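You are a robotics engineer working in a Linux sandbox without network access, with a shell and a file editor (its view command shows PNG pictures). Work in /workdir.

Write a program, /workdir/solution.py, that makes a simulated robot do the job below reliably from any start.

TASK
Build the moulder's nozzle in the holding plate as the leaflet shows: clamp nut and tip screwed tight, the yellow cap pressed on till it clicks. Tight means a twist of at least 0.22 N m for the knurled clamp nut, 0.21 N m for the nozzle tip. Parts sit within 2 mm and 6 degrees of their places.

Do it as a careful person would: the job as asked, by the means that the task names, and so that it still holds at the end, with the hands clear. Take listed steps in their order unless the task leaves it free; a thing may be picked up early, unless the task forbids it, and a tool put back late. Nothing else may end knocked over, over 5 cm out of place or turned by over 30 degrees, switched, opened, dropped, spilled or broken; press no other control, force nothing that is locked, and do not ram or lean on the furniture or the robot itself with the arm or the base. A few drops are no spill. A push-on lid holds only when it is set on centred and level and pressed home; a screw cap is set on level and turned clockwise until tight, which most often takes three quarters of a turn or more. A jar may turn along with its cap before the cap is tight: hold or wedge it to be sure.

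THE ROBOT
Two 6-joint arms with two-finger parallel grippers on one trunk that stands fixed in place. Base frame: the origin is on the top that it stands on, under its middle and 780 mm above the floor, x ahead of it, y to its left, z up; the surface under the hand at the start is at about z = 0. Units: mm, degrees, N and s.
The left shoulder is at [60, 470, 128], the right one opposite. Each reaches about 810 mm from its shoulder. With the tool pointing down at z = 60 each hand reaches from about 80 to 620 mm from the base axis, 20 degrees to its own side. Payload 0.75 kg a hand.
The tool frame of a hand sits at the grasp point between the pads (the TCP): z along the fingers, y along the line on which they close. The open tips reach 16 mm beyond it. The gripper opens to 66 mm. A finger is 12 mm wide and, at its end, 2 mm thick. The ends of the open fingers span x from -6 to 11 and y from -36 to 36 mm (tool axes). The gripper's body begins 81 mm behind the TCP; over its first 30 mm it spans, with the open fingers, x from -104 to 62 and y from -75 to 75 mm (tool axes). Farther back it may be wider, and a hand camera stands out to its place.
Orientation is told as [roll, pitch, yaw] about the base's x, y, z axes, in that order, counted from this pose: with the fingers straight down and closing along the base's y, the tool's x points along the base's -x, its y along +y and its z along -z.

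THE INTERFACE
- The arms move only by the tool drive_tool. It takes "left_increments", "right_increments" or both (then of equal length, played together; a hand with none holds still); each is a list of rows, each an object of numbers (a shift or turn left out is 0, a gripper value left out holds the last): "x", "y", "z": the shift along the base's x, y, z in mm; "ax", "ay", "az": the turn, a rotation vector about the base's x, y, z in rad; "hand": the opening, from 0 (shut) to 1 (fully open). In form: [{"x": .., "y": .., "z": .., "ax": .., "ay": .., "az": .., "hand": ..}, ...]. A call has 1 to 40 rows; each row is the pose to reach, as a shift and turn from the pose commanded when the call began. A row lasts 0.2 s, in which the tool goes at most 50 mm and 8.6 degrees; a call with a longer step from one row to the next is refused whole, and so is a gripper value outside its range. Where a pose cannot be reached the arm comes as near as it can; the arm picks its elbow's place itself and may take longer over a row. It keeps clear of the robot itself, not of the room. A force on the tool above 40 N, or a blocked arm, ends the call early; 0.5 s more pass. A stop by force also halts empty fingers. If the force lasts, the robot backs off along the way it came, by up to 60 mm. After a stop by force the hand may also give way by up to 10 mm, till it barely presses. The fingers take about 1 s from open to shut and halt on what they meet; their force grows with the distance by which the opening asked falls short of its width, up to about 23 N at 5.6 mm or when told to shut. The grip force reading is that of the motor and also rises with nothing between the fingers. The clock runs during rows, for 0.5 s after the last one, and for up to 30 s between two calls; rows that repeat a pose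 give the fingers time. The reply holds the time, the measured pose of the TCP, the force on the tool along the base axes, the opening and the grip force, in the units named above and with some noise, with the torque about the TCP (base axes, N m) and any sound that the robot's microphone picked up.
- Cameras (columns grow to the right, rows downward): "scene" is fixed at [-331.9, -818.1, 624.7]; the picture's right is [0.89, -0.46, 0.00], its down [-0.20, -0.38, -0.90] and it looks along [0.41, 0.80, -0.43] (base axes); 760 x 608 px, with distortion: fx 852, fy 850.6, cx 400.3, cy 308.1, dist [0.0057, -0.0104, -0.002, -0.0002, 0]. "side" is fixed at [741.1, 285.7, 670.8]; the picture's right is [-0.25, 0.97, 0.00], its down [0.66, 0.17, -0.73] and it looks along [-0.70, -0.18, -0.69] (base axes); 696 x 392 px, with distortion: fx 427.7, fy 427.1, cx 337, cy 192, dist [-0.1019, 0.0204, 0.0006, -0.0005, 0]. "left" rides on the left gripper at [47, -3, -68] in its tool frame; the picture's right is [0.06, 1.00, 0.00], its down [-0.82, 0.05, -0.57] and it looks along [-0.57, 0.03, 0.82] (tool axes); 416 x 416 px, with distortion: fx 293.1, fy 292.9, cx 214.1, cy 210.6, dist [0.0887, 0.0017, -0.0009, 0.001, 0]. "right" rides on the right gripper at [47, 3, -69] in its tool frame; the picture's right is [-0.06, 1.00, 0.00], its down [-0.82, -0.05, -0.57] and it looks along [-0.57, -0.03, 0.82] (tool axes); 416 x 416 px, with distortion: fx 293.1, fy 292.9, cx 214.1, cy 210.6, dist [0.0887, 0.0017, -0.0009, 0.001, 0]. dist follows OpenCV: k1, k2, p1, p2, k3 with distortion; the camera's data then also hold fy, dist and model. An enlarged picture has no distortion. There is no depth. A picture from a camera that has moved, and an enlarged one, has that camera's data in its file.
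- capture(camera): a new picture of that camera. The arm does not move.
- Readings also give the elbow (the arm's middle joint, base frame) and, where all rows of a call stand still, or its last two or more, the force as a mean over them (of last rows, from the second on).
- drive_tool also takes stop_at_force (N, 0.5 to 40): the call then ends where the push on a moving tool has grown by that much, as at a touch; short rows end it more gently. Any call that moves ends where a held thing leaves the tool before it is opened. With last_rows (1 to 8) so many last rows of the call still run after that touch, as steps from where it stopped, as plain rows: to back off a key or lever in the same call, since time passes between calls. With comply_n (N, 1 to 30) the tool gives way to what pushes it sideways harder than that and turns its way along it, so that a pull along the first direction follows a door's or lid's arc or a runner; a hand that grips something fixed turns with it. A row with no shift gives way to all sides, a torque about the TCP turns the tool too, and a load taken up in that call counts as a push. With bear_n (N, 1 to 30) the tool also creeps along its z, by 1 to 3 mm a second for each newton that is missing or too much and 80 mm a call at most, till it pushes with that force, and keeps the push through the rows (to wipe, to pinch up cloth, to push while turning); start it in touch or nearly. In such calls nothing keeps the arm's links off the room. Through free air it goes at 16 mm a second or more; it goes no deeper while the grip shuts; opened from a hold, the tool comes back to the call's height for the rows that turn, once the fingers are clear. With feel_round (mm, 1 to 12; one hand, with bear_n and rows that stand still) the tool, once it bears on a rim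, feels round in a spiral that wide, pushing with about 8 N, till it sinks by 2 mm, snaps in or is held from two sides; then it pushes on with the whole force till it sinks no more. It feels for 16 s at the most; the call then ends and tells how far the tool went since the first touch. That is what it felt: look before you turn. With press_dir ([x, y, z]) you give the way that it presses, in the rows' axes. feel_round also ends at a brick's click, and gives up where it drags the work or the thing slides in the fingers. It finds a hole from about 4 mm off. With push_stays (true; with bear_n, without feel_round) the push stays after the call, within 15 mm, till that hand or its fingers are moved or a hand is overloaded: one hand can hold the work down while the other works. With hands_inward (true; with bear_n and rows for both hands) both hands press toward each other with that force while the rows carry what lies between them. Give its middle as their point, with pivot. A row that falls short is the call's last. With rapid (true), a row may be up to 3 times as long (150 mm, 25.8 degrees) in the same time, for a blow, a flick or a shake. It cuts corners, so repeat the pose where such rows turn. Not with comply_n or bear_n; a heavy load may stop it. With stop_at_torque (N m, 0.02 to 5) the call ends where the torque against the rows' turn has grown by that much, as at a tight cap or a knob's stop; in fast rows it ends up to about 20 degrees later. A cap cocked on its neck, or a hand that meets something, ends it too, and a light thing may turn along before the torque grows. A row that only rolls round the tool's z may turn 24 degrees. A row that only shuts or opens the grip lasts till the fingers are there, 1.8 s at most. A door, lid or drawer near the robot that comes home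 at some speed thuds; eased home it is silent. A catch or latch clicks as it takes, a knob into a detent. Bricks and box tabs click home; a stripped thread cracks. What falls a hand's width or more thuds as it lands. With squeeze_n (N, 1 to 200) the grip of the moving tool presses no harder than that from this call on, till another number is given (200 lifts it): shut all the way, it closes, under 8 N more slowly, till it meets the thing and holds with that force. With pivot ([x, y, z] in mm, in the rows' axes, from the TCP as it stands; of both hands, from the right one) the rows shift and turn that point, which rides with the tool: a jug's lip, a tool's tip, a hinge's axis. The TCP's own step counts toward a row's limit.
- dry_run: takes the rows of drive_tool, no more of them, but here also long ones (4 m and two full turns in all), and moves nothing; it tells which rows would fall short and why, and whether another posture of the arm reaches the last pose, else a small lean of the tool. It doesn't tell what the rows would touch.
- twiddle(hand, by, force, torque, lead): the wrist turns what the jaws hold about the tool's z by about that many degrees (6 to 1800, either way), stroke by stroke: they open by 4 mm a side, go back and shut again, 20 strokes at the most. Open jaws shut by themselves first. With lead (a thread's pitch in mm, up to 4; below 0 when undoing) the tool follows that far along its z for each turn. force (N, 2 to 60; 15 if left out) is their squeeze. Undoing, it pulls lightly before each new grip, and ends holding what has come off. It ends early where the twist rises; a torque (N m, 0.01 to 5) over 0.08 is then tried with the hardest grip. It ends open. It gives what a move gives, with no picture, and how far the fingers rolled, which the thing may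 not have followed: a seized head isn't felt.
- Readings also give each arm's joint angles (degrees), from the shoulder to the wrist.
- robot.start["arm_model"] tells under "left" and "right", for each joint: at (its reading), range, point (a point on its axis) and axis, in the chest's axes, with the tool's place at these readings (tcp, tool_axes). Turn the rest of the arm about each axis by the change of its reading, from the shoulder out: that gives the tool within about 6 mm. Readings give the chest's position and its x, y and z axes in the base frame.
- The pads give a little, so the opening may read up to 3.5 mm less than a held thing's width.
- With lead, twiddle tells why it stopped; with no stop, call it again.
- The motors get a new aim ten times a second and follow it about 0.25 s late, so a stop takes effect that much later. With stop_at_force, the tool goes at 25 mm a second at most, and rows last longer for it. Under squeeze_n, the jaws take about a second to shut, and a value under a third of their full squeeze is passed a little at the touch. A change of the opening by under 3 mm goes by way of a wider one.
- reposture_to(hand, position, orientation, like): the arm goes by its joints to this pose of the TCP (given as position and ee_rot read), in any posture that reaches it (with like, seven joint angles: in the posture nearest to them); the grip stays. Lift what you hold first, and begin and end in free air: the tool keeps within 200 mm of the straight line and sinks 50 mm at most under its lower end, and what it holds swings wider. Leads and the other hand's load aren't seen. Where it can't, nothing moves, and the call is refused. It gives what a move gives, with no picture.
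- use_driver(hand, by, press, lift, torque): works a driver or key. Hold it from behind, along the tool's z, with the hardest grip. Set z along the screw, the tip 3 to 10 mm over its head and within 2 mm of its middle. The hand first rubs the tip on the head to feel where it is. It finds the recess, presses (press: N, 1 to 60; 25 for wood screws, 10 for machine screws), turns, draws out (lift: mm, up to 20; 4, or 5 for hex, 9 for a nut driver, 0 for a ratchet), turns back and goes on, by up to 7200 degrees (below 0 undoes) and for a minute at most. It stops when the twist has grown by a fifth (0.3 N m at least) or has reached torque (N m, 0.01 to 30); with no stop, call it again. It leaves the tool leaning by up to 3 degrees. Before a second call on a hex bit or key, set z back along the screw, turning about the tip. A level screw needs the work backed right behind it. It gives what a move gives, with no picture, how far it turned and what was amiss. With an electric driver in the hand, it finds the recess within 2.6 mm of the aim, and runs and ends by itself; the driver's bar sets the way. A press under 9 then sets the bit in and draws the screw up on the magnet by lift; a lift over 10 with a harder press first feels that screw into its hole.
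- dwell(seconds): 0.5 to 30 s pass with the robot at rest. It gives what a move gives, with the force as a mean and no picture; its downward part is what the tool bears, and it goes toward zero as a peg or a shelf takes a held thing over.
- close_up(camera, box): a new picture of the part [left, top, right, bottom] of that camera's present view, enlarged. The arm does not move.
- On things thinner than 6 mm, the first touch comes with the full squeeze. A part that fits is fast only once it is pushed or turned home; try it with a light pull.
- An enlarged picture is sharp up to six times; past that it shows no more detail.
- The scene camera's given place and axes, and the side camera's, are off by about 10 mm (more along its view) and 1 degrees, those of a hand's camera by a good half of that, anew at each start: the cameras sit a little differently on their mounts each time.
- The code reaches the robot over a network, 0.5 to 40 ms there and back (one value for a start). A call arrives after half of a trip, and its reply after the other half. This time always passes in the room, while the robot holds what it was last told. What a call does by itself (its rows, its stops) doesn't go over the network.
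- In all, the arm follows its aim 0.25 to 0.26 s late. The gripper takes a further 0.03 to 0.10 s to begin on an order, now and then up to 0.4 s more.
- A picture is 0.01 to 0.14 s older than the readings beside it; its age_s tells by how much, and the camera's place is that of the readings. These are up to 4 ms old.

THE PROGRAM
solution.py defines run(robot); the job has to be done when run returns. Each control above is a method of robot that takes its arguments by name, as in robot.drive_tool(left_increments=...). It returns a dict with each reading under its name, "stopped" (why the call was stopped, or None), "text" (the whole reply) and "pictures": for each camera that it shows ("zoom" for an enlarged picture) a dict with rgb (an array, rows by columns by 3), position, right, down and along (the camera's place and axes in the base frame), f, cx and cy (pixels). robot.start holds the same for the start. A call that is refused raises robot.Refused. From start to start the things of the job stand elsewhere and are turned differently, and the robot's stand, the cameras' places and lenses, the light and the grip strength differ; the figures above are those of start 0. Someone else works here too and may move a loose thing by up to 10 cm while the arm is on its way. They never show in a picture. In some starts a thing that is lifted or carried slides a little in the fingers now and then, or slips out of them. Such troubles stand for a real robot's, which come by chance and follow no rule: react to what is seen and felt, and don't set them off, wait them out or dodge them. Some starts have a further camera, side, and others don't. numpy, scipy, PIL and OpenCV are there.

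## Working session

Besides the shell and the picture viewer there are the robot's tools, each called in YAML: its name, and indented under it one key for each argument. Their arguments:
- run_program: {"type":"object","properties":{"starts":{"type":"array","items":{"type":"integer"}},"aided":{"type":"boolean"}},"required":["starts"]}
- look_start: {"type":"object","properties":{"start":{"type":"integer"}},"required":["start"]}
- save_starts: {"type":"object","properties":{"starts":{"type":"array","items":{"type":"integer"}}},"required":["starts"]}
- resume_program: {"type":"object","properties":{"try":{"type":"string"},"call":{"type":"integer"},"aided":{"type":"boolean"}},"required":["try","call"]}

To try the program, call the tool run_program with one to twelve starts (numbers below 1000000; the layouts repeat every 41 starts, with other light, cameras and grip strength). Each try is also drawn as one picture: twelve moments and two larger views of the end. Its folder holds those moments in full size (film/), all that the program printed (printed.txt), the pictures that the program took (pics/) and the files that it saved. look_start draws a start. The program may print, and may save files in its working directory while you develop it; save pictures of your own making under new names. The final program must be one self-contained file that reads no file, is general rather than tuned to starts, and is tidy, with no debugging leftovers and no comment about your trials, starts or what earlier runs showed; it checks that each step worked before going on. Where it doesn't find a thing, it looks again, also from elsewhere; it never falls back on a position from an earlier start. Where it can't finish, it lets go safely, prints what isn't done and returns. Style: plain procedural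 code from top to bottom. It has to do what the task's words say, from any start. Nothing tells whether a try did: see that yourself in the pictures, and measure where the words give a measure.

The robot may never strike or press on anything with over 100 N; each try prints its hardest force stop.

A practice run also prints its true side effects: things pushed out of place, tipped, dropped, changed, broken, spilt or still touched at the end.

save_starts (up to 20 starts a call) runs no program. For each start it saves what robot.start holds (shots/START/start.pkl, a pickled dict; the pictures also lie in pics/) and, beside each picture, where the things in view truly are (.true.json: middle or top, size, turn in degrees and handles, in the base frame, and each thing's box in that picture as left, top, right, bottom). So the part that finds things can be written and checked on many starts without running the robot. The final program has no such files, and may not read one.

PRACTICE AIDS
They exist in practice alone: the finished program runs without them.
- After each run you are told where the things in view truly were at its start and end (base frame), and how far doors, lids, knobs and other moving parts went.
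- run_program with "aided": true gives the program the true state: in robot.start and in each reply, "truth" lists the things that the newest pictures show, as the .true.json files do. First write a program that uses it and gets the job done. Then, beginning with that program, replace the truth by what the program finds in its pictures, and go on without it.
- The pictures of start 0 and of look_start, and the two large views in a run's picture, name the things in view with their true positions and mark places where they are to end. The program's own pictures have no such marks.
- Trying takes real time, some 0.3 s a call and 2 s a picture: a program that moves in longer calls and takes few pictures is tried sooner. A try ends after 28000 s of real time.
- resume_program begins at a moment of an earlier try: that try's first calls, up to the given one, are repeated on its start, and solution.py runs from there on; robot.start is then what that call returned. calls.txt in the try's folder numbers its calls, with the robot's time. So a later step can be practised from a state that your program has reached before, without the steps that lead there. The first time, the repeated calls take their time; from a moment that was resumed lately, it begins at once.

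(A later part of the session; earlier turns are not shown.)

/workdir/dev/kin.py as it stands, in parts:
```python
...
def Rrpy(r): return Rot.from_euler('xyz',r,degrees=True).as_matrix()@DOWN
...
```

View /workdir/dev/m1.png

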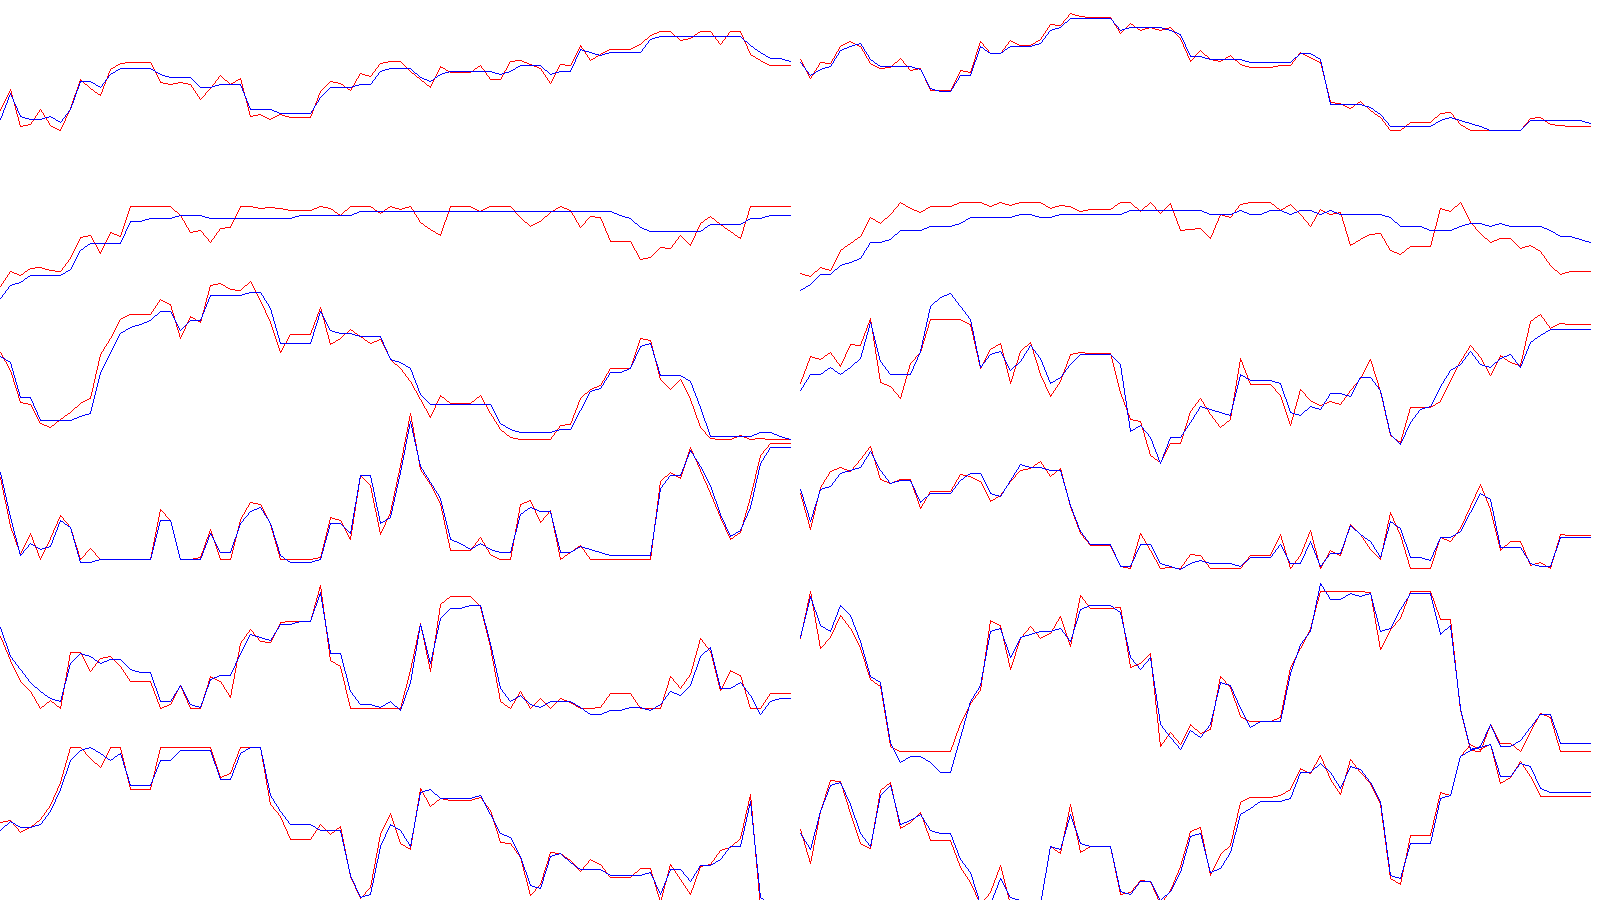

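```bash
cd /workdir; cat > dev/fric.py <<'E'
import sys,pickle; sys.path.insert(0,'dev')
import numpy as np, kin
from scipy.spatial.transform import Rotation as Rot
from scipy.optimize import least_squares
np.set_printoptions(precision=2,suppress=True,linewidth=200)
def jac(h,q):
    p,R,pts,ax=kin.fk(h,q,True); return np.r_[np.cross(ax,p-pts).T*np.pi/180,ax.T]
for s in (14,15):
  rec=pickle.load(open(f'runs/009_start{s}/rec.pkl','rb'))
  for h in('left','right'):
    for R in (rec[:80],rec[80:]):
        Cq=np.array([kin.ik(h,*c[h]) for c,r in R]); C=np.degrees(Cq); Q=np.degrees([kin.ik(h,r[h+'_position'],kin.Rrpy(r[h+'_ee_rot'])) for c,r in R])
        J=np.array([jac(h,q) for q in Cq]); Ji=np.linalg.inv(J); dt=np.r_[.7,np.diff([r['t'] for c,r in R])]
        E=np.einsum('nij,nj->ni',J,C-Q)
        W=np.array([np.r_[r[h+'_force'],r[h+'_torque']] for c,r in R]); tau=np.einsum('nij,ni->nj',J*np.r_[[180/np.pi/1000]*3,1,1,1][None,:,None],W)
        def aim(x):
            I=x[6:12].copy(); g=np.repeat(x[18:20],3); lk=np.repeat(x[20:22],3); A=[]
            for k in range(len(R)):
                I=I*np.exp(-lk*dt[k])+dt[k]*g*(E[k]+x[12:18]); A.append(C[k]+Ji[k]@I+x[22:28])
            return np.array(A)
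        def f(x):
            A=aim(x); return np.clip(Q[:-1],A[1:]-x[:6],A[1:]+x[:6])-Q[1:]
        x0=np.r_[.2,.6,.4,.2,.2,.2,np.zeros(6),-E.mean(0),.05,.05,0,0,-(C-Q).mean(0)]
        r=least_squares(lambda x:np.r_[f(x).ravel(),(x-x0)*.01],x0); x=r.x
        print(s,h[0],'d',x[:6],'gain',x[18:20],'leak',x[20:22],'sd',f(x).std(0))
        A=aim(x)-Q; o=[np.polyfit(tau[:,j],A[:,j],1) for j in range(6)]
        print('    deg/Nm',np.array(o)[:,0],'off',np.array(o)[:,1],'res',np.array([(np.polyval(o[j],tau[:,j])-A[:,j]).std() for j in range(6)]))
E
python3 dev/fric.py
```

```text
14 l d [0.21 0.59 0.29 0.19 0.26 0.2 ] gain [0.03 0.03] leak [-0.07  0.03] sd [0.05 0.05 0.11 0.1  0.14 0.13]
    deg/Nm [-0.16 -0.15 -0.12 -0.7  -0.12 -4.25] off [ 0.02  0.26  0.02 -0.02 -0.    0.04] res [0.18 0.36 0.2  0.17 0.23 0.2 ]
14 l d [0.21 0.35 0.39 0.22 0.24 0.18] gain [0.02 0.04] leak [-0.01 -0.08] sd [0.12 0.05 0.08 0.12 0.11 0.2 ]
    deg/Nm [-0.47 -0.15 -0.26 -0.75 -0.13 -2.97] off [-0.    0.03  0.02 -0.01 -0.02  0.02] res [0.18 0.25 0.15 0.19 0.2  0.24]
14 r d [0.08 0.23 0.23 0.1  0.09 0.04] gain [-0.6  -0.66] leak [4.02 5.04] sd [0.07 0.06 0.06 0.07 0.07 0.09]
    deg/Nm [-0.16 -0.02 -0.1  -0.17 -0.04 -0.5 ] off [ 0.    0.05 -0.01 -0.02  0.    0.  ] res [0.09 0.17 0.12 0.1  0.1  0.1 ]
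14 r d [0.13 0.86 0.29 0.17 0.1  0.19] gain [0.04 0.02] leak [-0.02 -0.06] sd [0.05 0.09 0.24 0.11 0.21 0.11]
    deg/Nm [-0.05 -0.07 -0.07 -0.63 -0.05 -2.9 ] off [-0.01  0.29 -0.06  0.01 -0.01  0.  ] res [0.11 0.5  0.3  0.17 0.22 0.18]
15 l d [0.23 0.69 0.43 0.21 0.27 0.18] gain [0.04 0.01] leak [-0.1  0. ] sd [0.09 0.08 0.16 0.12 0.13 0.17]
    deg/Nm [-0.09 -0.12 -0.14 -0.85 -0.09 -2.72] off [ 0.02  0.31  0.01 -0.    0.    0.01] res [0.2  0.35 0.26 0.19 0.22 0.21]
15 l d [0.17 0.31 0.52 0.19 0.26 0.17] gain [0.04 0.  ] leak [-0.03 -0.11] sd [0.13 0.09 0.14 0.11 0.14 0.21]
    deg/Nm [-0.48 -0.08 -0.24 -0.61 -0.18 -2.09] off [ 0.01  0.02  0.01  0.02 -0.01 -0.02] res [0.19 0.24 0.25 0.18 0.23 0.26]
15 r d [0.2  0.49 0.44 0.18 0.26 0.22] gain [0.02 0.07] leak [-0.15 -0.17] sd [0.14 0.07 0.11 0.11 0.11 0.17]
    deg/Nm [-0.24 -0.16 -0.18 -0.38 -0.13 -2.04] off [-0.02  0.13  0.06 -0.01  0.05  0.01] res [0.2  0.34 0.18 0.18 0.21 0.23]
15 r d [0.16 0.98 0.42 0.15 0.2  0.24] gain [0.01 0.  ] leak [-0.14  0.  ] sd [0.07 0.09 0.31 0.11 0.26 0.13]
    deg/Nm [-0.04 -0.16 -0.08 -0.58 -0.04 -5.26] off [-0.02  0.34  0.06  0.01 -0.   -0.  ] res [0.14 0.58 0.41 0.15 0.3  0.21]
```

```bash
cd /workdir && ls -la . src dev runs | head -120
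```

```text
.:
total 52
drwxr-xr-x  8 agent agent  4096 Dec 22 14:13 .
drwxr-xr-x 22 root  root   4096 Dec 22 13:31 ..
drwxr-xr-x  3 agent agent  4096 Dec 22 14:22 dev
drwxr-xr-x  2 agent agent  4096 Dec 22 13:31 pics
drwxr-xr-x 31 agent agent  4096 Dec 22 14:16 runs
drwxr-xr-x 48 agent agent  4096 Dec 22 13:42 shots
-rw-r--r--  1 agent agent 14580 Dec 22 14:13 solution.py
drwxr-xr-x  2 agent agent  4096 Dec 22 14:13 src
drwxr-xr-x  3 agent agent  4096 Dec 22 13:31 start0

dev:
total 5904
drwxr-xr-x 3 agent agent    4096 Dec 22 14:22 .
drwxr-xr-x 8 agent agent    4096 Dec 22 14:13 ..
drwxr-xr-x 2 agent agent    4096 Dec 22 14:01 __pycache__
-rw-r--r-- 1 agent agent     299 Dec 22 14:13 build.py
-rw-r--r-- 1 agent agent    1728 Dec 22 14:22 fric.py
-rw-r--r-- 1 agent agent    1708 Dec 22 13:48 kin.py
-rw-r--r-- 1 agent agent    1711 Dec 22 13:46 lib0.py
-rw-r--r-- 1 agent agent   40318 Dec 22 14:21 m1.png
-rw-r--r-- 1 agent agent 2239160 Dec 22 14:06 m2.png
-rw-r--r-- 1 agent agent    1455 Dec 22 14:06 meas.py
-rw-r--r-- 1 agent agent     735 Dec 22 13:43 mont.py
-rw-r--r-- 1 agent agent 3679387 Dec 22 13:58 poses.pkl
-rw-r--r-- 1 agent agent   12837 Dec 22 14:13 sol.py
-rw-r--r-- 1 agent agent     584 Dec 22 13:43 stats.py
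-rw-r--r-- 1 agent agent    1518 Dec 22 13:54 study.py
-rw-r--r-- 1 agent agent    5344 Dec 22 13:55 study2.py
-rw-r--r-- 1 agent agent    2374 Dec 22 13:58 study3.py
-rw-r--r-- 1 agent agent    1743 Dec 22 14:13 t_survey.py
-rw-r--r-- 1 agent agent     498 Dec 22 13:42 truth.py

runs:
total 124
drwxr-xr-x 31 agent agent 4096 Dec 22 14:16 .
drwxr-xr-x  8 agent agent 4096 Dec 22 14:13 ..
drwxr-xr-x  4 agent agent 4096 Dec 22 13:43 004_start1
drwxr-xr-x  4 agent agent 4096 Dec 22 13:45 005_start1
drwxr-xr-x  4 agent agent 4096 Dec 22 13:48 006_start1
drwxr-xr-x  4 agent agent 4096 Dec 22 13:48 006_start27
drwxr-xr-x  4 agent agent 4096 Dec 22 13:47 006_start35
drwxr-xr-x  4 agent agent 4096 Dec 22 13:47 006_start7
drwxr-xr-x  4 agent agent 4096 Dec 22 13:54 007_start11
drwxr-xr-x  4 agent agent 4096 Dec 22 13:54 007_start12
drwxr-xr-x  4 agent agent 4096 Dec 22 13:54 007_start28
drwxr-xr-x  4 agent agent 4096 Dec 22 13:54 007_start33
drwxr-xr-x  4 agent agent 4096 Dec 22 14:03 008_start1
drwxr-xr-x  4 agent agent 4096 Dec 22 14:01 008_start16
drwxr-xr-x  4 agent agent 4096 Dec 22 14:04 008_start30
drwxr-xr-x  4 agent agent 4096 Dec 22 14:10 009_start14
drwxr-xr-x  4 agent agent 4096 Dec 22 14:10 009_start15
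drwxr-xr-x  4 agent agent 4096 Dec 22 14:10 009_start17
drwxr-xr-x  4 agent agent 4096 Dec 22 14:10 009_start18
drwxr-xr-x  4 agent agent 4096 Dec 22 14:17 010_start0
drwxr-xr-x  4 agent agent 4096 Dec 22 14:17 010_start14
drwxr-xr-x  4 agent agent 4096 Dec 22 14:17 010_start15
drwxr-xr-x  4 agent agent 4096 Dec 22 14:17 010_start16
drwxr-xr-x  4 agent agent 4096 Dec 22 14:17 010_start18
drwxr-xr-x  4 agent agent 4096 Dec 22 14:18 010_start19
drwxr-xr-x  4 agent agent 4096 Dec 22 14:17 010_start2
drwxr-xr-x  4 agent agent 4096 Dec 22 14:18 010_start3
drwxr-xr-x  4 agent agent 4096 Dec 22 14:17 010_start30
drwxr-xr-x  4 agent agent 4096 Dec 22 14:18 010_start36
drwxr-xr-x  4 agent agent 4096 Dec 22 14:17 010_start4
drwxr-xr-x  4 agent agent 4096 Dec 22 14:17 010_start6

src:
total 24
drwxr-xr-x 2 agent agent 4096 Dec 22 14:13 .
drwxr-xr-x 8 agent agent 4096 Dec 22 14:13 ..
-rw-r--r-- 1 agent agent 9995 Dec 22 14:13 10_arm.py
-rw-r--r-- 1 agent agent 2842 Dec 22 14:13 20_pictures.py
```

```bash
cd /workdir && cat src/10_arm.py src/20_pictures.py dev/t_survey.py dev/build.py dev/truth.py dev/mont.py
```

```text
"""Build the moulder's mixing nozzle in its holding plate, as the leaflet shows.

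The arms first calibrate themselves from their own pictures of the bench. Each part is then found
by fitting its drawing to the pictures, set upright if need be, fitted, and checked.
Lengths are in mm and angles in radians, unless a name says otherwise. A pose is (place, axes).
"""
from types import SimpleNamespace

import cv2
import numpy as np
from scipy.optimize import least_squares
from scipy.spatial.transform import Rotation

DEG = np.pi / 180
X, Y, Z = np.eye(3)
DOWN = np.diag([-1.0, 1.0, -1.0])

# ---------------------------------------------------------------- geometry


def unit(v):
    return v / (np.linalg.norm(v, axis=-1, keepdims=True) + 1e-12)


def length(v):
    return np.linalg.norm(v, axis=-1)


def turn(vector):
    """The rotation matrix of a rotation vector."""
    return cv2.Rodrigues(np.asarray(vector, float))[0]


def turn_between(axes_from, axes_to):
    return Rotation.from_matrix(axes_to @ axes_from.T).as_rotvec()


def angle_between(a, b):
    return np.arccos(np.clip(unit(a) @ unit(b), -1, 1))


def swing(a, b):
    """The smallest rotation that takes direction a to direction b."""
    return turn(unit(np.cross(a, b) + 1e-9 * X) * angle_between(a, b))


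def wrap(angle, period=2 * np.pi):
    return (angle + period / 2) % period - period / 2


def heading(v):
    return np.arctan2(v[1], v[0])


def chain(a, b):
    """Pose b, given in the frame a, as seen from outside."""
    return a[0] + a[1] @ b[0], a[1] @ b[1]


def inverse(pose):
    return -pose[0] @ pose[1], pose[1].T


def shifted(pose, shift):
    return pose[0] + shift, pose[1]


def to_world(pose, points):
    return points @ pose[1].T + pose[0]


def to_local(pose, points):
    return (points - pose[0]) @ pose[1]


def tilt(pose):
    return angle_between(pose[1][:, 2], Z)


def hand_axes(yaw, pitch=0.0):
    """Fingers down; a positive pitch turns the hand camera toward the vertical."""
    return turn(Z * yaw) @ turn(Y * pitch) @ DOWN


# ---------------------------------------------------------------- the arms

UPPER_ARM, FOREARM, HAND, ELBOW_BEND = 305.85, 300.0, 199.7, 11.227 * DEG
JOINT_LOW = np.array([-170, -100, 24, -100, 22, -168]) * DEG
JOINT_HIGH = np.array([170, 68, 165, 100, 123, 168]) * DEG
FULL_OPENING = 66.0
FINGER_REACH = 16.0


def arm_pose(arm, q):
    """The tool's pose at the given joint angles."""
    waist = turn(Z * q[0])
    forearm = waist @ turn(Y * (q[1] + q[2]))
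    axes = forearm @ turn(Z * q[3]) @ turn(Y * q[4]) @ turn(Z * q[5])
    elbow = arm.shoulder + waist @ turn(Y * (q[1] + ELBOW_BEND))[:, 2] * UPPER_ARM
    return elbow + forearm[:, 2] * FOREARM + axes[:, 2] * HAND, axes


def arm_joints(arm, pose):
    """The joint angles of a pose; the elbow comes out straight if the pose is too far."""
    wrist = pose[0] - pose[1][:, 2] * HAND - arm.shoulder
    bend = np.arccos(np.clip((wrist @ wrist - UPPER_ARM ** 2 - FOREARM ** 2) / (2 * UPPER_ARM * FOREARM), -1, 1))
    lean = np.arctan2(length(wrist[:2]), wrist[2])
    lean -= np.arctan2(FOREARM * np.sin(bend), UPPER_ARM + FOREARM * np.cos(bend))
    m = (turn(Z * heading(wrist)) @ turn(Y * (lean + bend))).T @ pose[1]
    return np.array([heading(wrist), lean - ELBOW_BEND, bend + ELBOW_BEND, heading(m[:, 2]),
                     np.arccos(np.clip(m[2, 2], -1, 1)), np.arctan2(m[2, 1], -m[2, 0])])


def levers(q):
    """How far out the wrist is from the shoulder and from the elbow, in metres."""
    fore = FOREARM * np.sin(q[1] + q[2])
    return np.array([UPPER_ARM * np.sin(q[1] + ELBOW_BEND) + fore, fore]) / 1000


def joint_error(errors, q):
    """What the joints truly have beyond their readings: six offsets, and sag at shoulder and elbow."""
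    return errors[:6] + np.r_[0, errors[6:8] * (levers(q) - 0.3), 0, 0, 0]


def tool_pose(arm):
    return arm_pose(arm, arm.q + joint_error(arm.errors, arm.q))


def readings_for(arm, pose):
    q = arm_joints(arm, pose)
    return q - joint_error(arm.errors, q)


def joint_room(arm, pose):
    """How far the nearest joint is from its limit; negative where the pose is out of reach."""
    q = readings_for(arm, pose)
    return min((q - JOINT_LOW).min(), (JOINT_HIGH - q).min())


def friction(q):
    """By how much each moving joint trails its command."""
    return np.array([0.19, 0.05 + 1.6 * abs(levers(q)[0]), 0.4, 0.19, 0.23, 0.18]) * DEG


def take_readings(job, reply):
    job.reply = reply
    for arm in job.arms:
        axes = Rotation.from_euler("xyz", reply[arm.side + "_ee_rot"], degrees=True).as_matrix() @ DOWN
        arm.q = arm_joints(arm, (np.array(reply[arm.side + "_position"]), axes))
        arm.opening = reply[arm.side + "_grip_width"]
        arm.force = np.array(reply[arm.side + "_force"])


def rows_through(arm, aims, opening):
    """Rows that lead the command through the given joint angles, in steps that the robot accepts."""
    rows, last = [], arm.aim
    for aim in aims:
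        a, b = arm_pose(arm, last), arm_pose(arm, aim)
        count = int(max(length(b[0] - a[0]) / 46, length(turn_between(a[1], b[1])) / (8.2 * DEG))) + 1
        rows += [last + (aim - last) * (k + 1) / count for k in range(count)]
        last = aim
    return rows


def play(job, aims, opening=None, **options):
    """Send each arm's command through its list of joint angles. Tells whether the rows ran to their end."""
    plans = [(arm, rows_through(arm, way, opening)) for arm, way in aims]
    count = max(len(rows) for _, rows in plans)
    for first in range(0, count, 40):
        call = {}
        for arm, rows in plans:
            start = arm_pose(arm, arm.aim)
            call[arm.side + "_increments"] = []
            for k in range(first, min(first + 40, count)):
                arm.aim = rows[min(k, len(rows) - 1)]
                place, axes = arm_pose(arm, arm.aim)
                step = np.r_[place - start[0], turn_between(start[1], axes)].round(5)
                row = dict(zip(("x", "y", "z", "ax", "ay", "az"), step.tolist()))
                if opening is not None:
                    row["hand"] = float(np.clip(opening / FULL_OPENING, 0, 1))
                call[arm.side + "_increments"].append(row)
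        take_readings(job, job.robot.drive_tool(**call, **options))
        if job.reply["stopped"]:
            for arm, _ in plans:
                arm.aim = arm.q
            return False
    return True


def lead(arm, way):
    """Commands that run ahead of a way of joint angles by the joints' friction, and the last direction of each."""
    aims, reached, direction = [], arm.q.copy(), np.zeros(6)
    for q in way:
        moving = abs(q - reached) > 0.02 * DEG
        direction = np.where(moving, np.sign(q - reached), direction)
        reached = np.where(moving, q, reached)
        aims.append(q + direction * friction(q))
    return aims, direction


def follow(job, ways, rest=1, touching=False, **options):
    """Move arms along ways of joint angles. In free air, where they end tells where the command is."""
    led = [(arm, arm.q, *lead(arm, way)) for arm, way in ways]
    done = play(job, [(arm, aims + aims[-1:] * rest) for arm, _, aims, _ in led], **options)
    for arm, before, _, direction in led:
        band = friction(arm.q)
        if done and not touching and np.all(abs(arm.aim - arm.q) < band + 1.5 * DEG):
            moved = (arm.q - before) * direction > 0.12 * DEG
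            arm.aim = np.where(moved, arm.q + direction * band, np.clip(arm.aim, arm.q - band, arm.q + band))
    return done


def straight_way(arm, a, b, pace):
    """Joint angles along the straight line between two poses, pace mm apart."""
    rotation = turn_between(a[1], b[1])
    count = int(max(length(b[0] - a[0]) / pace, length(rotation) / (7 * DEG))) + 1
    return [readings_for(arm, (a[0] + (b[0] - a[0]) * s, turn(rotation * s) @ a[1]))
            for s in np.arange(1, count + 1) / count]


def joint_way(arm, a, b):
    """Joint angles from a to b, easing in and out."""
    middle = arm_pose(arm, (a + b) / 2)
    ends = [arm_pose(arm, a), arm_pose(arm, b)]
    far = sum(length(end[0] - middle[0]) for end in ends)
    round_by = sum(length(turn_between(end[1], middle[1])) for end in ends)
    count = int(max(far / 38, round_by / (7.2 * DEG))) + 2
    steps = np.r_[0.5, np.ones(count - 2), 0.5]
    return [a + (b - a) * s for s in np.cumsum(steps) / steps.sum()]


def glide(job, arm, pose, pace=12.0, **options):
    return follow(job, [(arm, straight_way(arm, tool_pose(arm), pose, pace))], **options)


def settle(job, arm, pose, within=0.35, tries=5):
    """Bring the fingertips to their place in spite of friction; the light wrist joints do the last of it."""
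    tips = Z * FINGER_REACH
    for _ in range(tries):
        now = tool_pose(arm)
        miss = to_world(pose, tips) - to_world(now, tips)
        coarse = abs(miss @ now[1][:, 2]) > 1.0 or length(turn_between(now[1], pose[1])) > 1.0 * DEG
        across = miss - now[1][:, 2] * (miss @ now[1][:, 2])
        if not coarse and length(across) < within:
            return True
        q = readings_for(arm, pose)
        if not coarse and length(across) < 2.5:
            nod = turn(np.cross(now[1][:, 2], across) / (HAND + FINGER_REACH)) @ now[1]
            q = np.r_[arm.q[:3], readings_for(arm, (now[0] + (nod - now[1])[:, 2] * HAND, nod))[3:5], arm.q[5]]
        follow(job, [(arm, [q])])
    return False


def set_fingers(job, arm, opening, **options):
    return play(job, [(arm, [arm.aim])], opening=opening, **options)


def new_arm(start, side):
    seen = start["pictures"][side]
    axes = Rotation.from_euler("xyz", start[side + "_ee_rot"], degrees=True).as_matrix() @ DOWN
    mount = chain(inverse((np.array(start[side + "_position"]), axes)), camera_pose(seen))
    shoulder = np.array(start["chest position"]) + start["arm_model"][side]["point"][1]
    return SimpleNamespace(side=side, shoulder=shoulder, errors=np.zeros(8), mount=mount, holds=None)


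# ---------------------------------------------------------------- pictures


def camera_pose(picture):
    u, _, v = np.linalg.svd(np.array([picture["right"], picture["down"], picture["along"]]).T)
    return np.array(picture["position"]), u @ v


def new_view(arm, picture):
    rgb = np.ascontiguousarray(picture["rgb"], np.uint8)
    f, cx, cy = picture["f"], picture["cx"], picture["cy"]
    if "dist" in picture:
        lens = np.array([[f, 0, cx], [0, picture["fy"], cy], [0, 0, 1]])
        maps = cv2.initUndistortRectifyMap(lens, np.array(picture["dist"], float), None,
                                           np.array([[f, 0, cx], [0, f, cy], [0, 0, 1]]), rgb.shape[1::-1], cv2.CV_32F)
        rgb = cv2.remap(rgb, *maps, cv2.INTER_CUBIC, borderMode=cv2.BORDER_REPLICATE)
    view = SimpleNamespace(arm=arm, q=arm.q, opening=arm.opening, rgb=rgb, f=f, centre=np.array([cx, cy]), slopes={})
    place_view(view)
    return view


def place_view(view):
    view.tool = arm_pose(view.arm, view.q + joint_error(view.arm.errors, view.q))
    view.pose = chain(view.tool, view.arm.mount)


def wide_view(job, arm):
    return new_view(arm, job.robot.capture(camera=arm.side)["pictures"][arm.side])


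def close_view(job, arm, point, radius):
    """An enlarged picture of what lies within radius of a point."""
    lens = job.robot.start["pictures"][arm.side]
    size = min(lens["rgb"].shape[:2])
    local = to_local(chain(tool_pose(arm), arm.mount), point)
    depth = max(local[2], 10.0)
    half = np.clip(lens["f"] * radius * length(local) / depth ** 2, size / 12, size / 2)
    middle = np.clip(local[:2] / depth * lens["f"] + [lens["cx"], lens["cy"]], half, size - half)
    box = np.r_[middle - half, middle + half].round().astype(int).tolist()
    return new_view(arm, job.robot.close_up(camera=arm.side, box=box)["pictures"]["zoom"])


def project(view, points):
    local = to_local(view.pose, points)
    return local[..., :2] / np.maximum(local[..., 2:], 1.0) * view.f + view.centre


def sight_lines(view, pixels):
    """Unit directions, in the camera's axes, of the lines of sight through pixels."""
    flat = (pixels - view.centre) / view.f
    return unit(np.concatenate([flat, np.ones_like(flat[..., :1])], -1))


def sample(image, pixels):
    """The image's values at pixels (any shape by 2), between pixels too."""
    flat = pixels.reshape(-1, 2).astype(np.float32)
    grid = np.concatenate([flat, np.zeros((256 - len(flat) % 256, 2), np.float32)]).reshape(-1, 256, 2)
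    values = cv2.remap(image, grid, None, cv2.INTER_LINEAR, borderMode=cv2.BORDER_REPLICATE)
    return values.reshape(-1, *image.shape[2:])[:len(flat)].reshape(pixels.shape[:-1] + image.shape[2:])


def in_frame(view, pixels, margin=5):
    return np.all((pixels > margin) & (pixels < np.array(view.rgb.shape[1::-1]) - 1 - margin), -1)


import pickle,time
def run(robot):
    t0=time.time()
    job=SimpleNamespace(robot=robot,arms=[new_arm(robot.start,s) for s in('left','right')])
    take_readings(job,robot.start)
    for a in job.arms: a.aim=a.q
    L,R=job.arms; views=[]
    Rp=[(300,-60,195,0,20),(150,0,200,0,25),(130,-150,220,0,30),(170,-300,220,0,30),(330,-310,220,0,25),(340,-170,220,20,25),(290,-200,190,70,0),(310,-150,200,125,0),(300,-120,200,180,0),(230,-40,190,130,0)]
    Lp=[(300,230,220,0,25),(150,300,220,0,30),(130,150,220,0,30),(170,40,200,0,25),(320,90,200,0,20),(340,400,220,-20,25),(290,470,200,-70,0),(310,330,200,-125,0),(330,260,200,-180,0),(230,400,190,-130,0)]
    for r,l in zip(Rp,Lp):
        ways=[]
        for a,p in((R,r),(L,l)):
            pose=(np.array(p[:3],float),hand_axes(p[3]*DEG,p[4]*DEG))
            if joint_room(a,pose)<0: print('far',p)
            ways.append((a,joint_way(a,a.q,readings_for(a,pose))))
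        if not follow(job,ways): print(job.reply['stopped'])
        for a,w in ways:
            views.append(wide_view(job,a)); views[-1].err=a.q-w[-1]
    pickle.dump((job.arms,views),open('survey.pkl','wb'))
    rng=np.random.default_rng(0); out=[]
    for i in range(6):
        pose=(np.array([285,-20,180.])+rng.normal(size=3)*[6,6,4],hand_axes(1.))
        follow(job,[(R,joint_way(R,R.q,readings_for(R,pose)))]); e=[length((tool_pose(R)[0]-pose[0])[:2])]
        for k in range(5):
            if settle(job,R,pose,tries=1): break
            e.append(length((tool_pose(R)[0]-pose[0])[:2]))
        p2=shifted(pose,-10*Z); glide(job,R,p2,4)
        out.append((np.round(e,1).tolist(),(tool_pose(R)[0]-p2[0]).round(1).tolist()))
    open('log.txt','w').write(str(out)+f'\n{t0} {time.time()-t0} {job.reply["t"]}\n')
import glob,sys
src=''.join(open(f).read() for f in sorted(glob.glob('/workdir/src/*.py')))
open('/workdir/dev/sol.py','w').write(src)
if len(sys.argv)>1:
    tail='' if sys.argv[1]=='final' else '\n\n'+open(sys.argv[1]).read()
    open('/workdir/solution.py','w').write(src.rstrip('\n')+'\n'+tail)
import json,glob,sys
def things(s):
    out=[]
    for f in sorted(glob.glob(f'/workdir/shots/{s}/pics/*.true.json')):
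        for t in json.load(open(f))['things']:
            if not any(o['name']==t['name'] and o['centre']==t['centre'] for o in out):
                out.append(t)
    return out
if __name__=='__main__':
    for s in sys.argv[1:]:
        print('start',s)
        for t in sorted(things(s),key=lambda t:t['name']):
            print('  ',{k:v for k,v in t.items() if k!='box'})
import sys
from PIL import Image, ImageDraw
def mont(fs,out,cols=2,scale=1.0,label=True):
    ims=[Image.open(f).convert('RGB') if isinstance(f,str) else f for f in fs]
    w=int(max(i.size[0] for i in ims)*scale);h=int(max(i.size[1] for i in ims)*scale)
    rows=(len(ims)+cols-1)//cols
    M=Image.new('RGB',(w*cols,h*rows))
    for k,i in enumerate(ims):
        i=i.resize((int(i.size[0]*scale),int(i.size[1]*scale)),Image.LANCZOS)
        if label and isinstance(fs[k],str): ImageDraw.Draw(i).text((2,2),'/'.join(fs[k].split('/')[-3:]).replace('pics/',''),fill=(255,255,0))
        M.paste(i,(w*(k%cols),h*(k//cols)))
    M.save(out)
if __name__=='__main__':
    mont(sys.argv[4:],sys.argv[1],int(sys.argv[2]),float(sys.argv[3]))
```

View /workdir/start0/pics/000_scene.png

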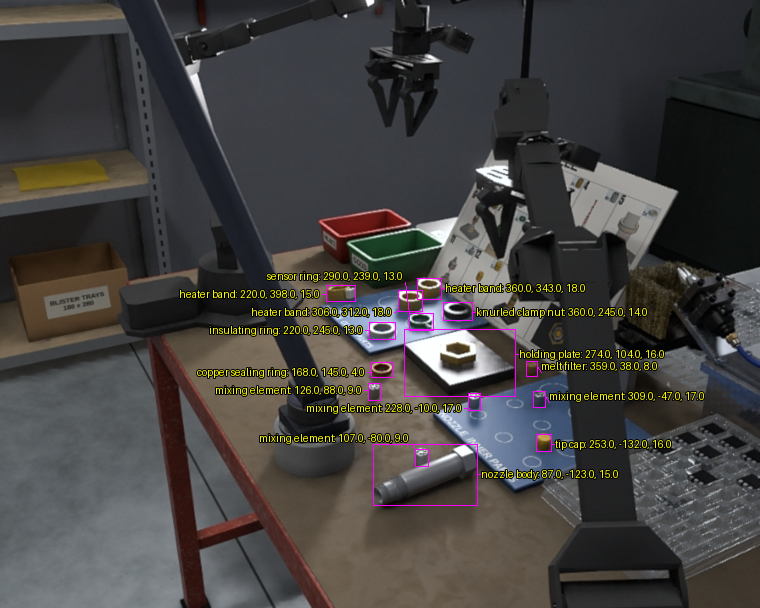

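```bash
cd /workdir && python3 dev/truth.py 3 && ls runs/010_start3 runs/010_start3/pics | head -80 && python3 dev/mont.py dev/m2.png 5 0.75 $(ls runs/010_start3/pics/*right.png | tail -10) $(ls runs/010_start3/pics/*left.png | tail -10)
```

```text
start 3
   {'name': 'copper sealing ring', 'centre': [302.0, -188.0, 12.0], 'size': [30.0, 29.0, 8.0], 'yaw': -4.0, 'tilt': 0, 'foot_top_z': [8.0, 16.0]}
   {'name': 'heater band', 'centre': [216.0, 243.0, 18.0], 'size': [40.0, 48.0, 20.0], 'yaw': 0.0, 'tilt': 0, 'foot_top_z': [8.0, 28.0]}
   {'name': 'heater band', 'centre': [230.0, 345.0, 10.0], 'size': [40.0, 48.0, 20.0], 'yaw': -142.0, 'tilt': 0, 'foot_top_z': [0.0, 20.0]}
   {'name': 'heater band', 'centre': [323.0, 251.0, 18.0], 'size': [40.0, 48.0, 20.0], 'yaw': -119.0, 'tilt': 0, 'foot_top_z': [8.0, 28.0]}
   {'name': 'holding plate', 'centre': [302.0, 14.0, 16.0], 'size': [140.0, 110.0, 32.0], 'yaw': -180.0, 'tilt': 0, 'foot_top_z': [0.0, 32.0]}
   {'name': 'insulating ring', 'centre': [223.0, 172.0, 13.0], 'size': [42.0, 40.0, 9.0], 'yaw': 125.0, 'tilt': 0, 'foot_top_z': [8.0, 17.0]}
   {'name': 'knurled clamp nut', 'centre': [360.0, 145.0, 14.0], 'size': [46.0, 44.0, 12.0], 'yaw': -90.0, 'tilt': 0, 'foot_top_z': [8.0, 20.0]}
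   {'name': 'melt filter', 'centre': [81.0, 212.0, 8.0], 'size': [16.0, 16.0, 16.0], 'yaw': -91.0, 'tilt': 0, 'foot_top_z': [0.0, 16.0]}
   {'name': 'mixing element', 'centre': [98.0, 158.0, 9.0], 'size': [16.0, 16.0, 18.0], 'yaw': -62.0, 'tilt': 0, 'foot_top_z': [0.0, 18.0]}
   {'name': 'mixing element', 'centre': [31.0, -101.0, 9.0], 'size': [16.0, 16.0, 18.0], 'yaw': 136.0, 'tilt': 0, 'foot_top_z': [0.0, 18.0]}
   {'name': 'mixing element', 'centre': [219.0, -171.0, 17.0], 'size': [16.0, 16.0, 18.0], 'yaw': 73.0, 'tilt': 0, 'foot_top_z': [8.0, 26.0]}
   {'name': 'mixing element', 'centre': [235.0, -108.0, 17.0], 'size': [16.0, 16.0, 18.0], 'yaw': 2.0, 'tilt': 0, 'foot_top_z': [8.0, 26.0]}
   {'name': 'nozzle body', 'centre': [176.0, -218.0, 72.0], 'size': [32.0, 37.0, 128.0], 'yaw': -71.0, 'tilt': 0, 'foot_top_z': [8.0, 136.0]}
   {'name': 'nozzle tip', 'centre': [347.0, -104.0, 26.0], 'size': [32.0, 37.0, 36.0], 'yaw': 18.0, 'tilt': 0, 'foot_top_z': [8.0, 44.0]}
   {'name': 'sensor ring', 'centre': [290.0, 139.0, 13.0], 'size': [38.0, 48.0, 9.0], 'yaw': 180.0, 'tilt': 0, 'foot_top_z': [8.0, 17.0]}
   {'name': 'tip cap', 'centre': [254.0, -270.0, 16.0], 'size': [18.0, 18.0, 15.0], 'yaw': -80.0, 'tilt': 0, 'foot_top_z': [8.0, 23.0]}
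runs/010_start3:
calls.txt
film
film.png
log.txt
pics
printed.txt
solution.py
survey.pkl

runs/010_start3/pics:
000_left.json
000_left.png
000_right.json
000_right.png
000_scene.json
000_scene.png
000_side.json
000_side.png
002_right.json
002_right.png
003_left.json
003_left.png
005_right.json
005_right.png
006_left.json
006_left.png
009_right.json
009_right.png
010_left.json
010_left.png
012_right.json
012_right.png
013_left.json
013_left.png
015_right.json
015_right.png
016_left.json
016_left.png
019_right.json
019_right.png
020_left.json
020_left.png
022_right.json
022_right.png
023_left.json
023_left.png
026_right.json
026_right.png
027_left.json
027_left.png
029_right.json
029_right.png
030_left.json
030_left.png
032_right.json
032_right.png
033_left.json
033_left.png
```

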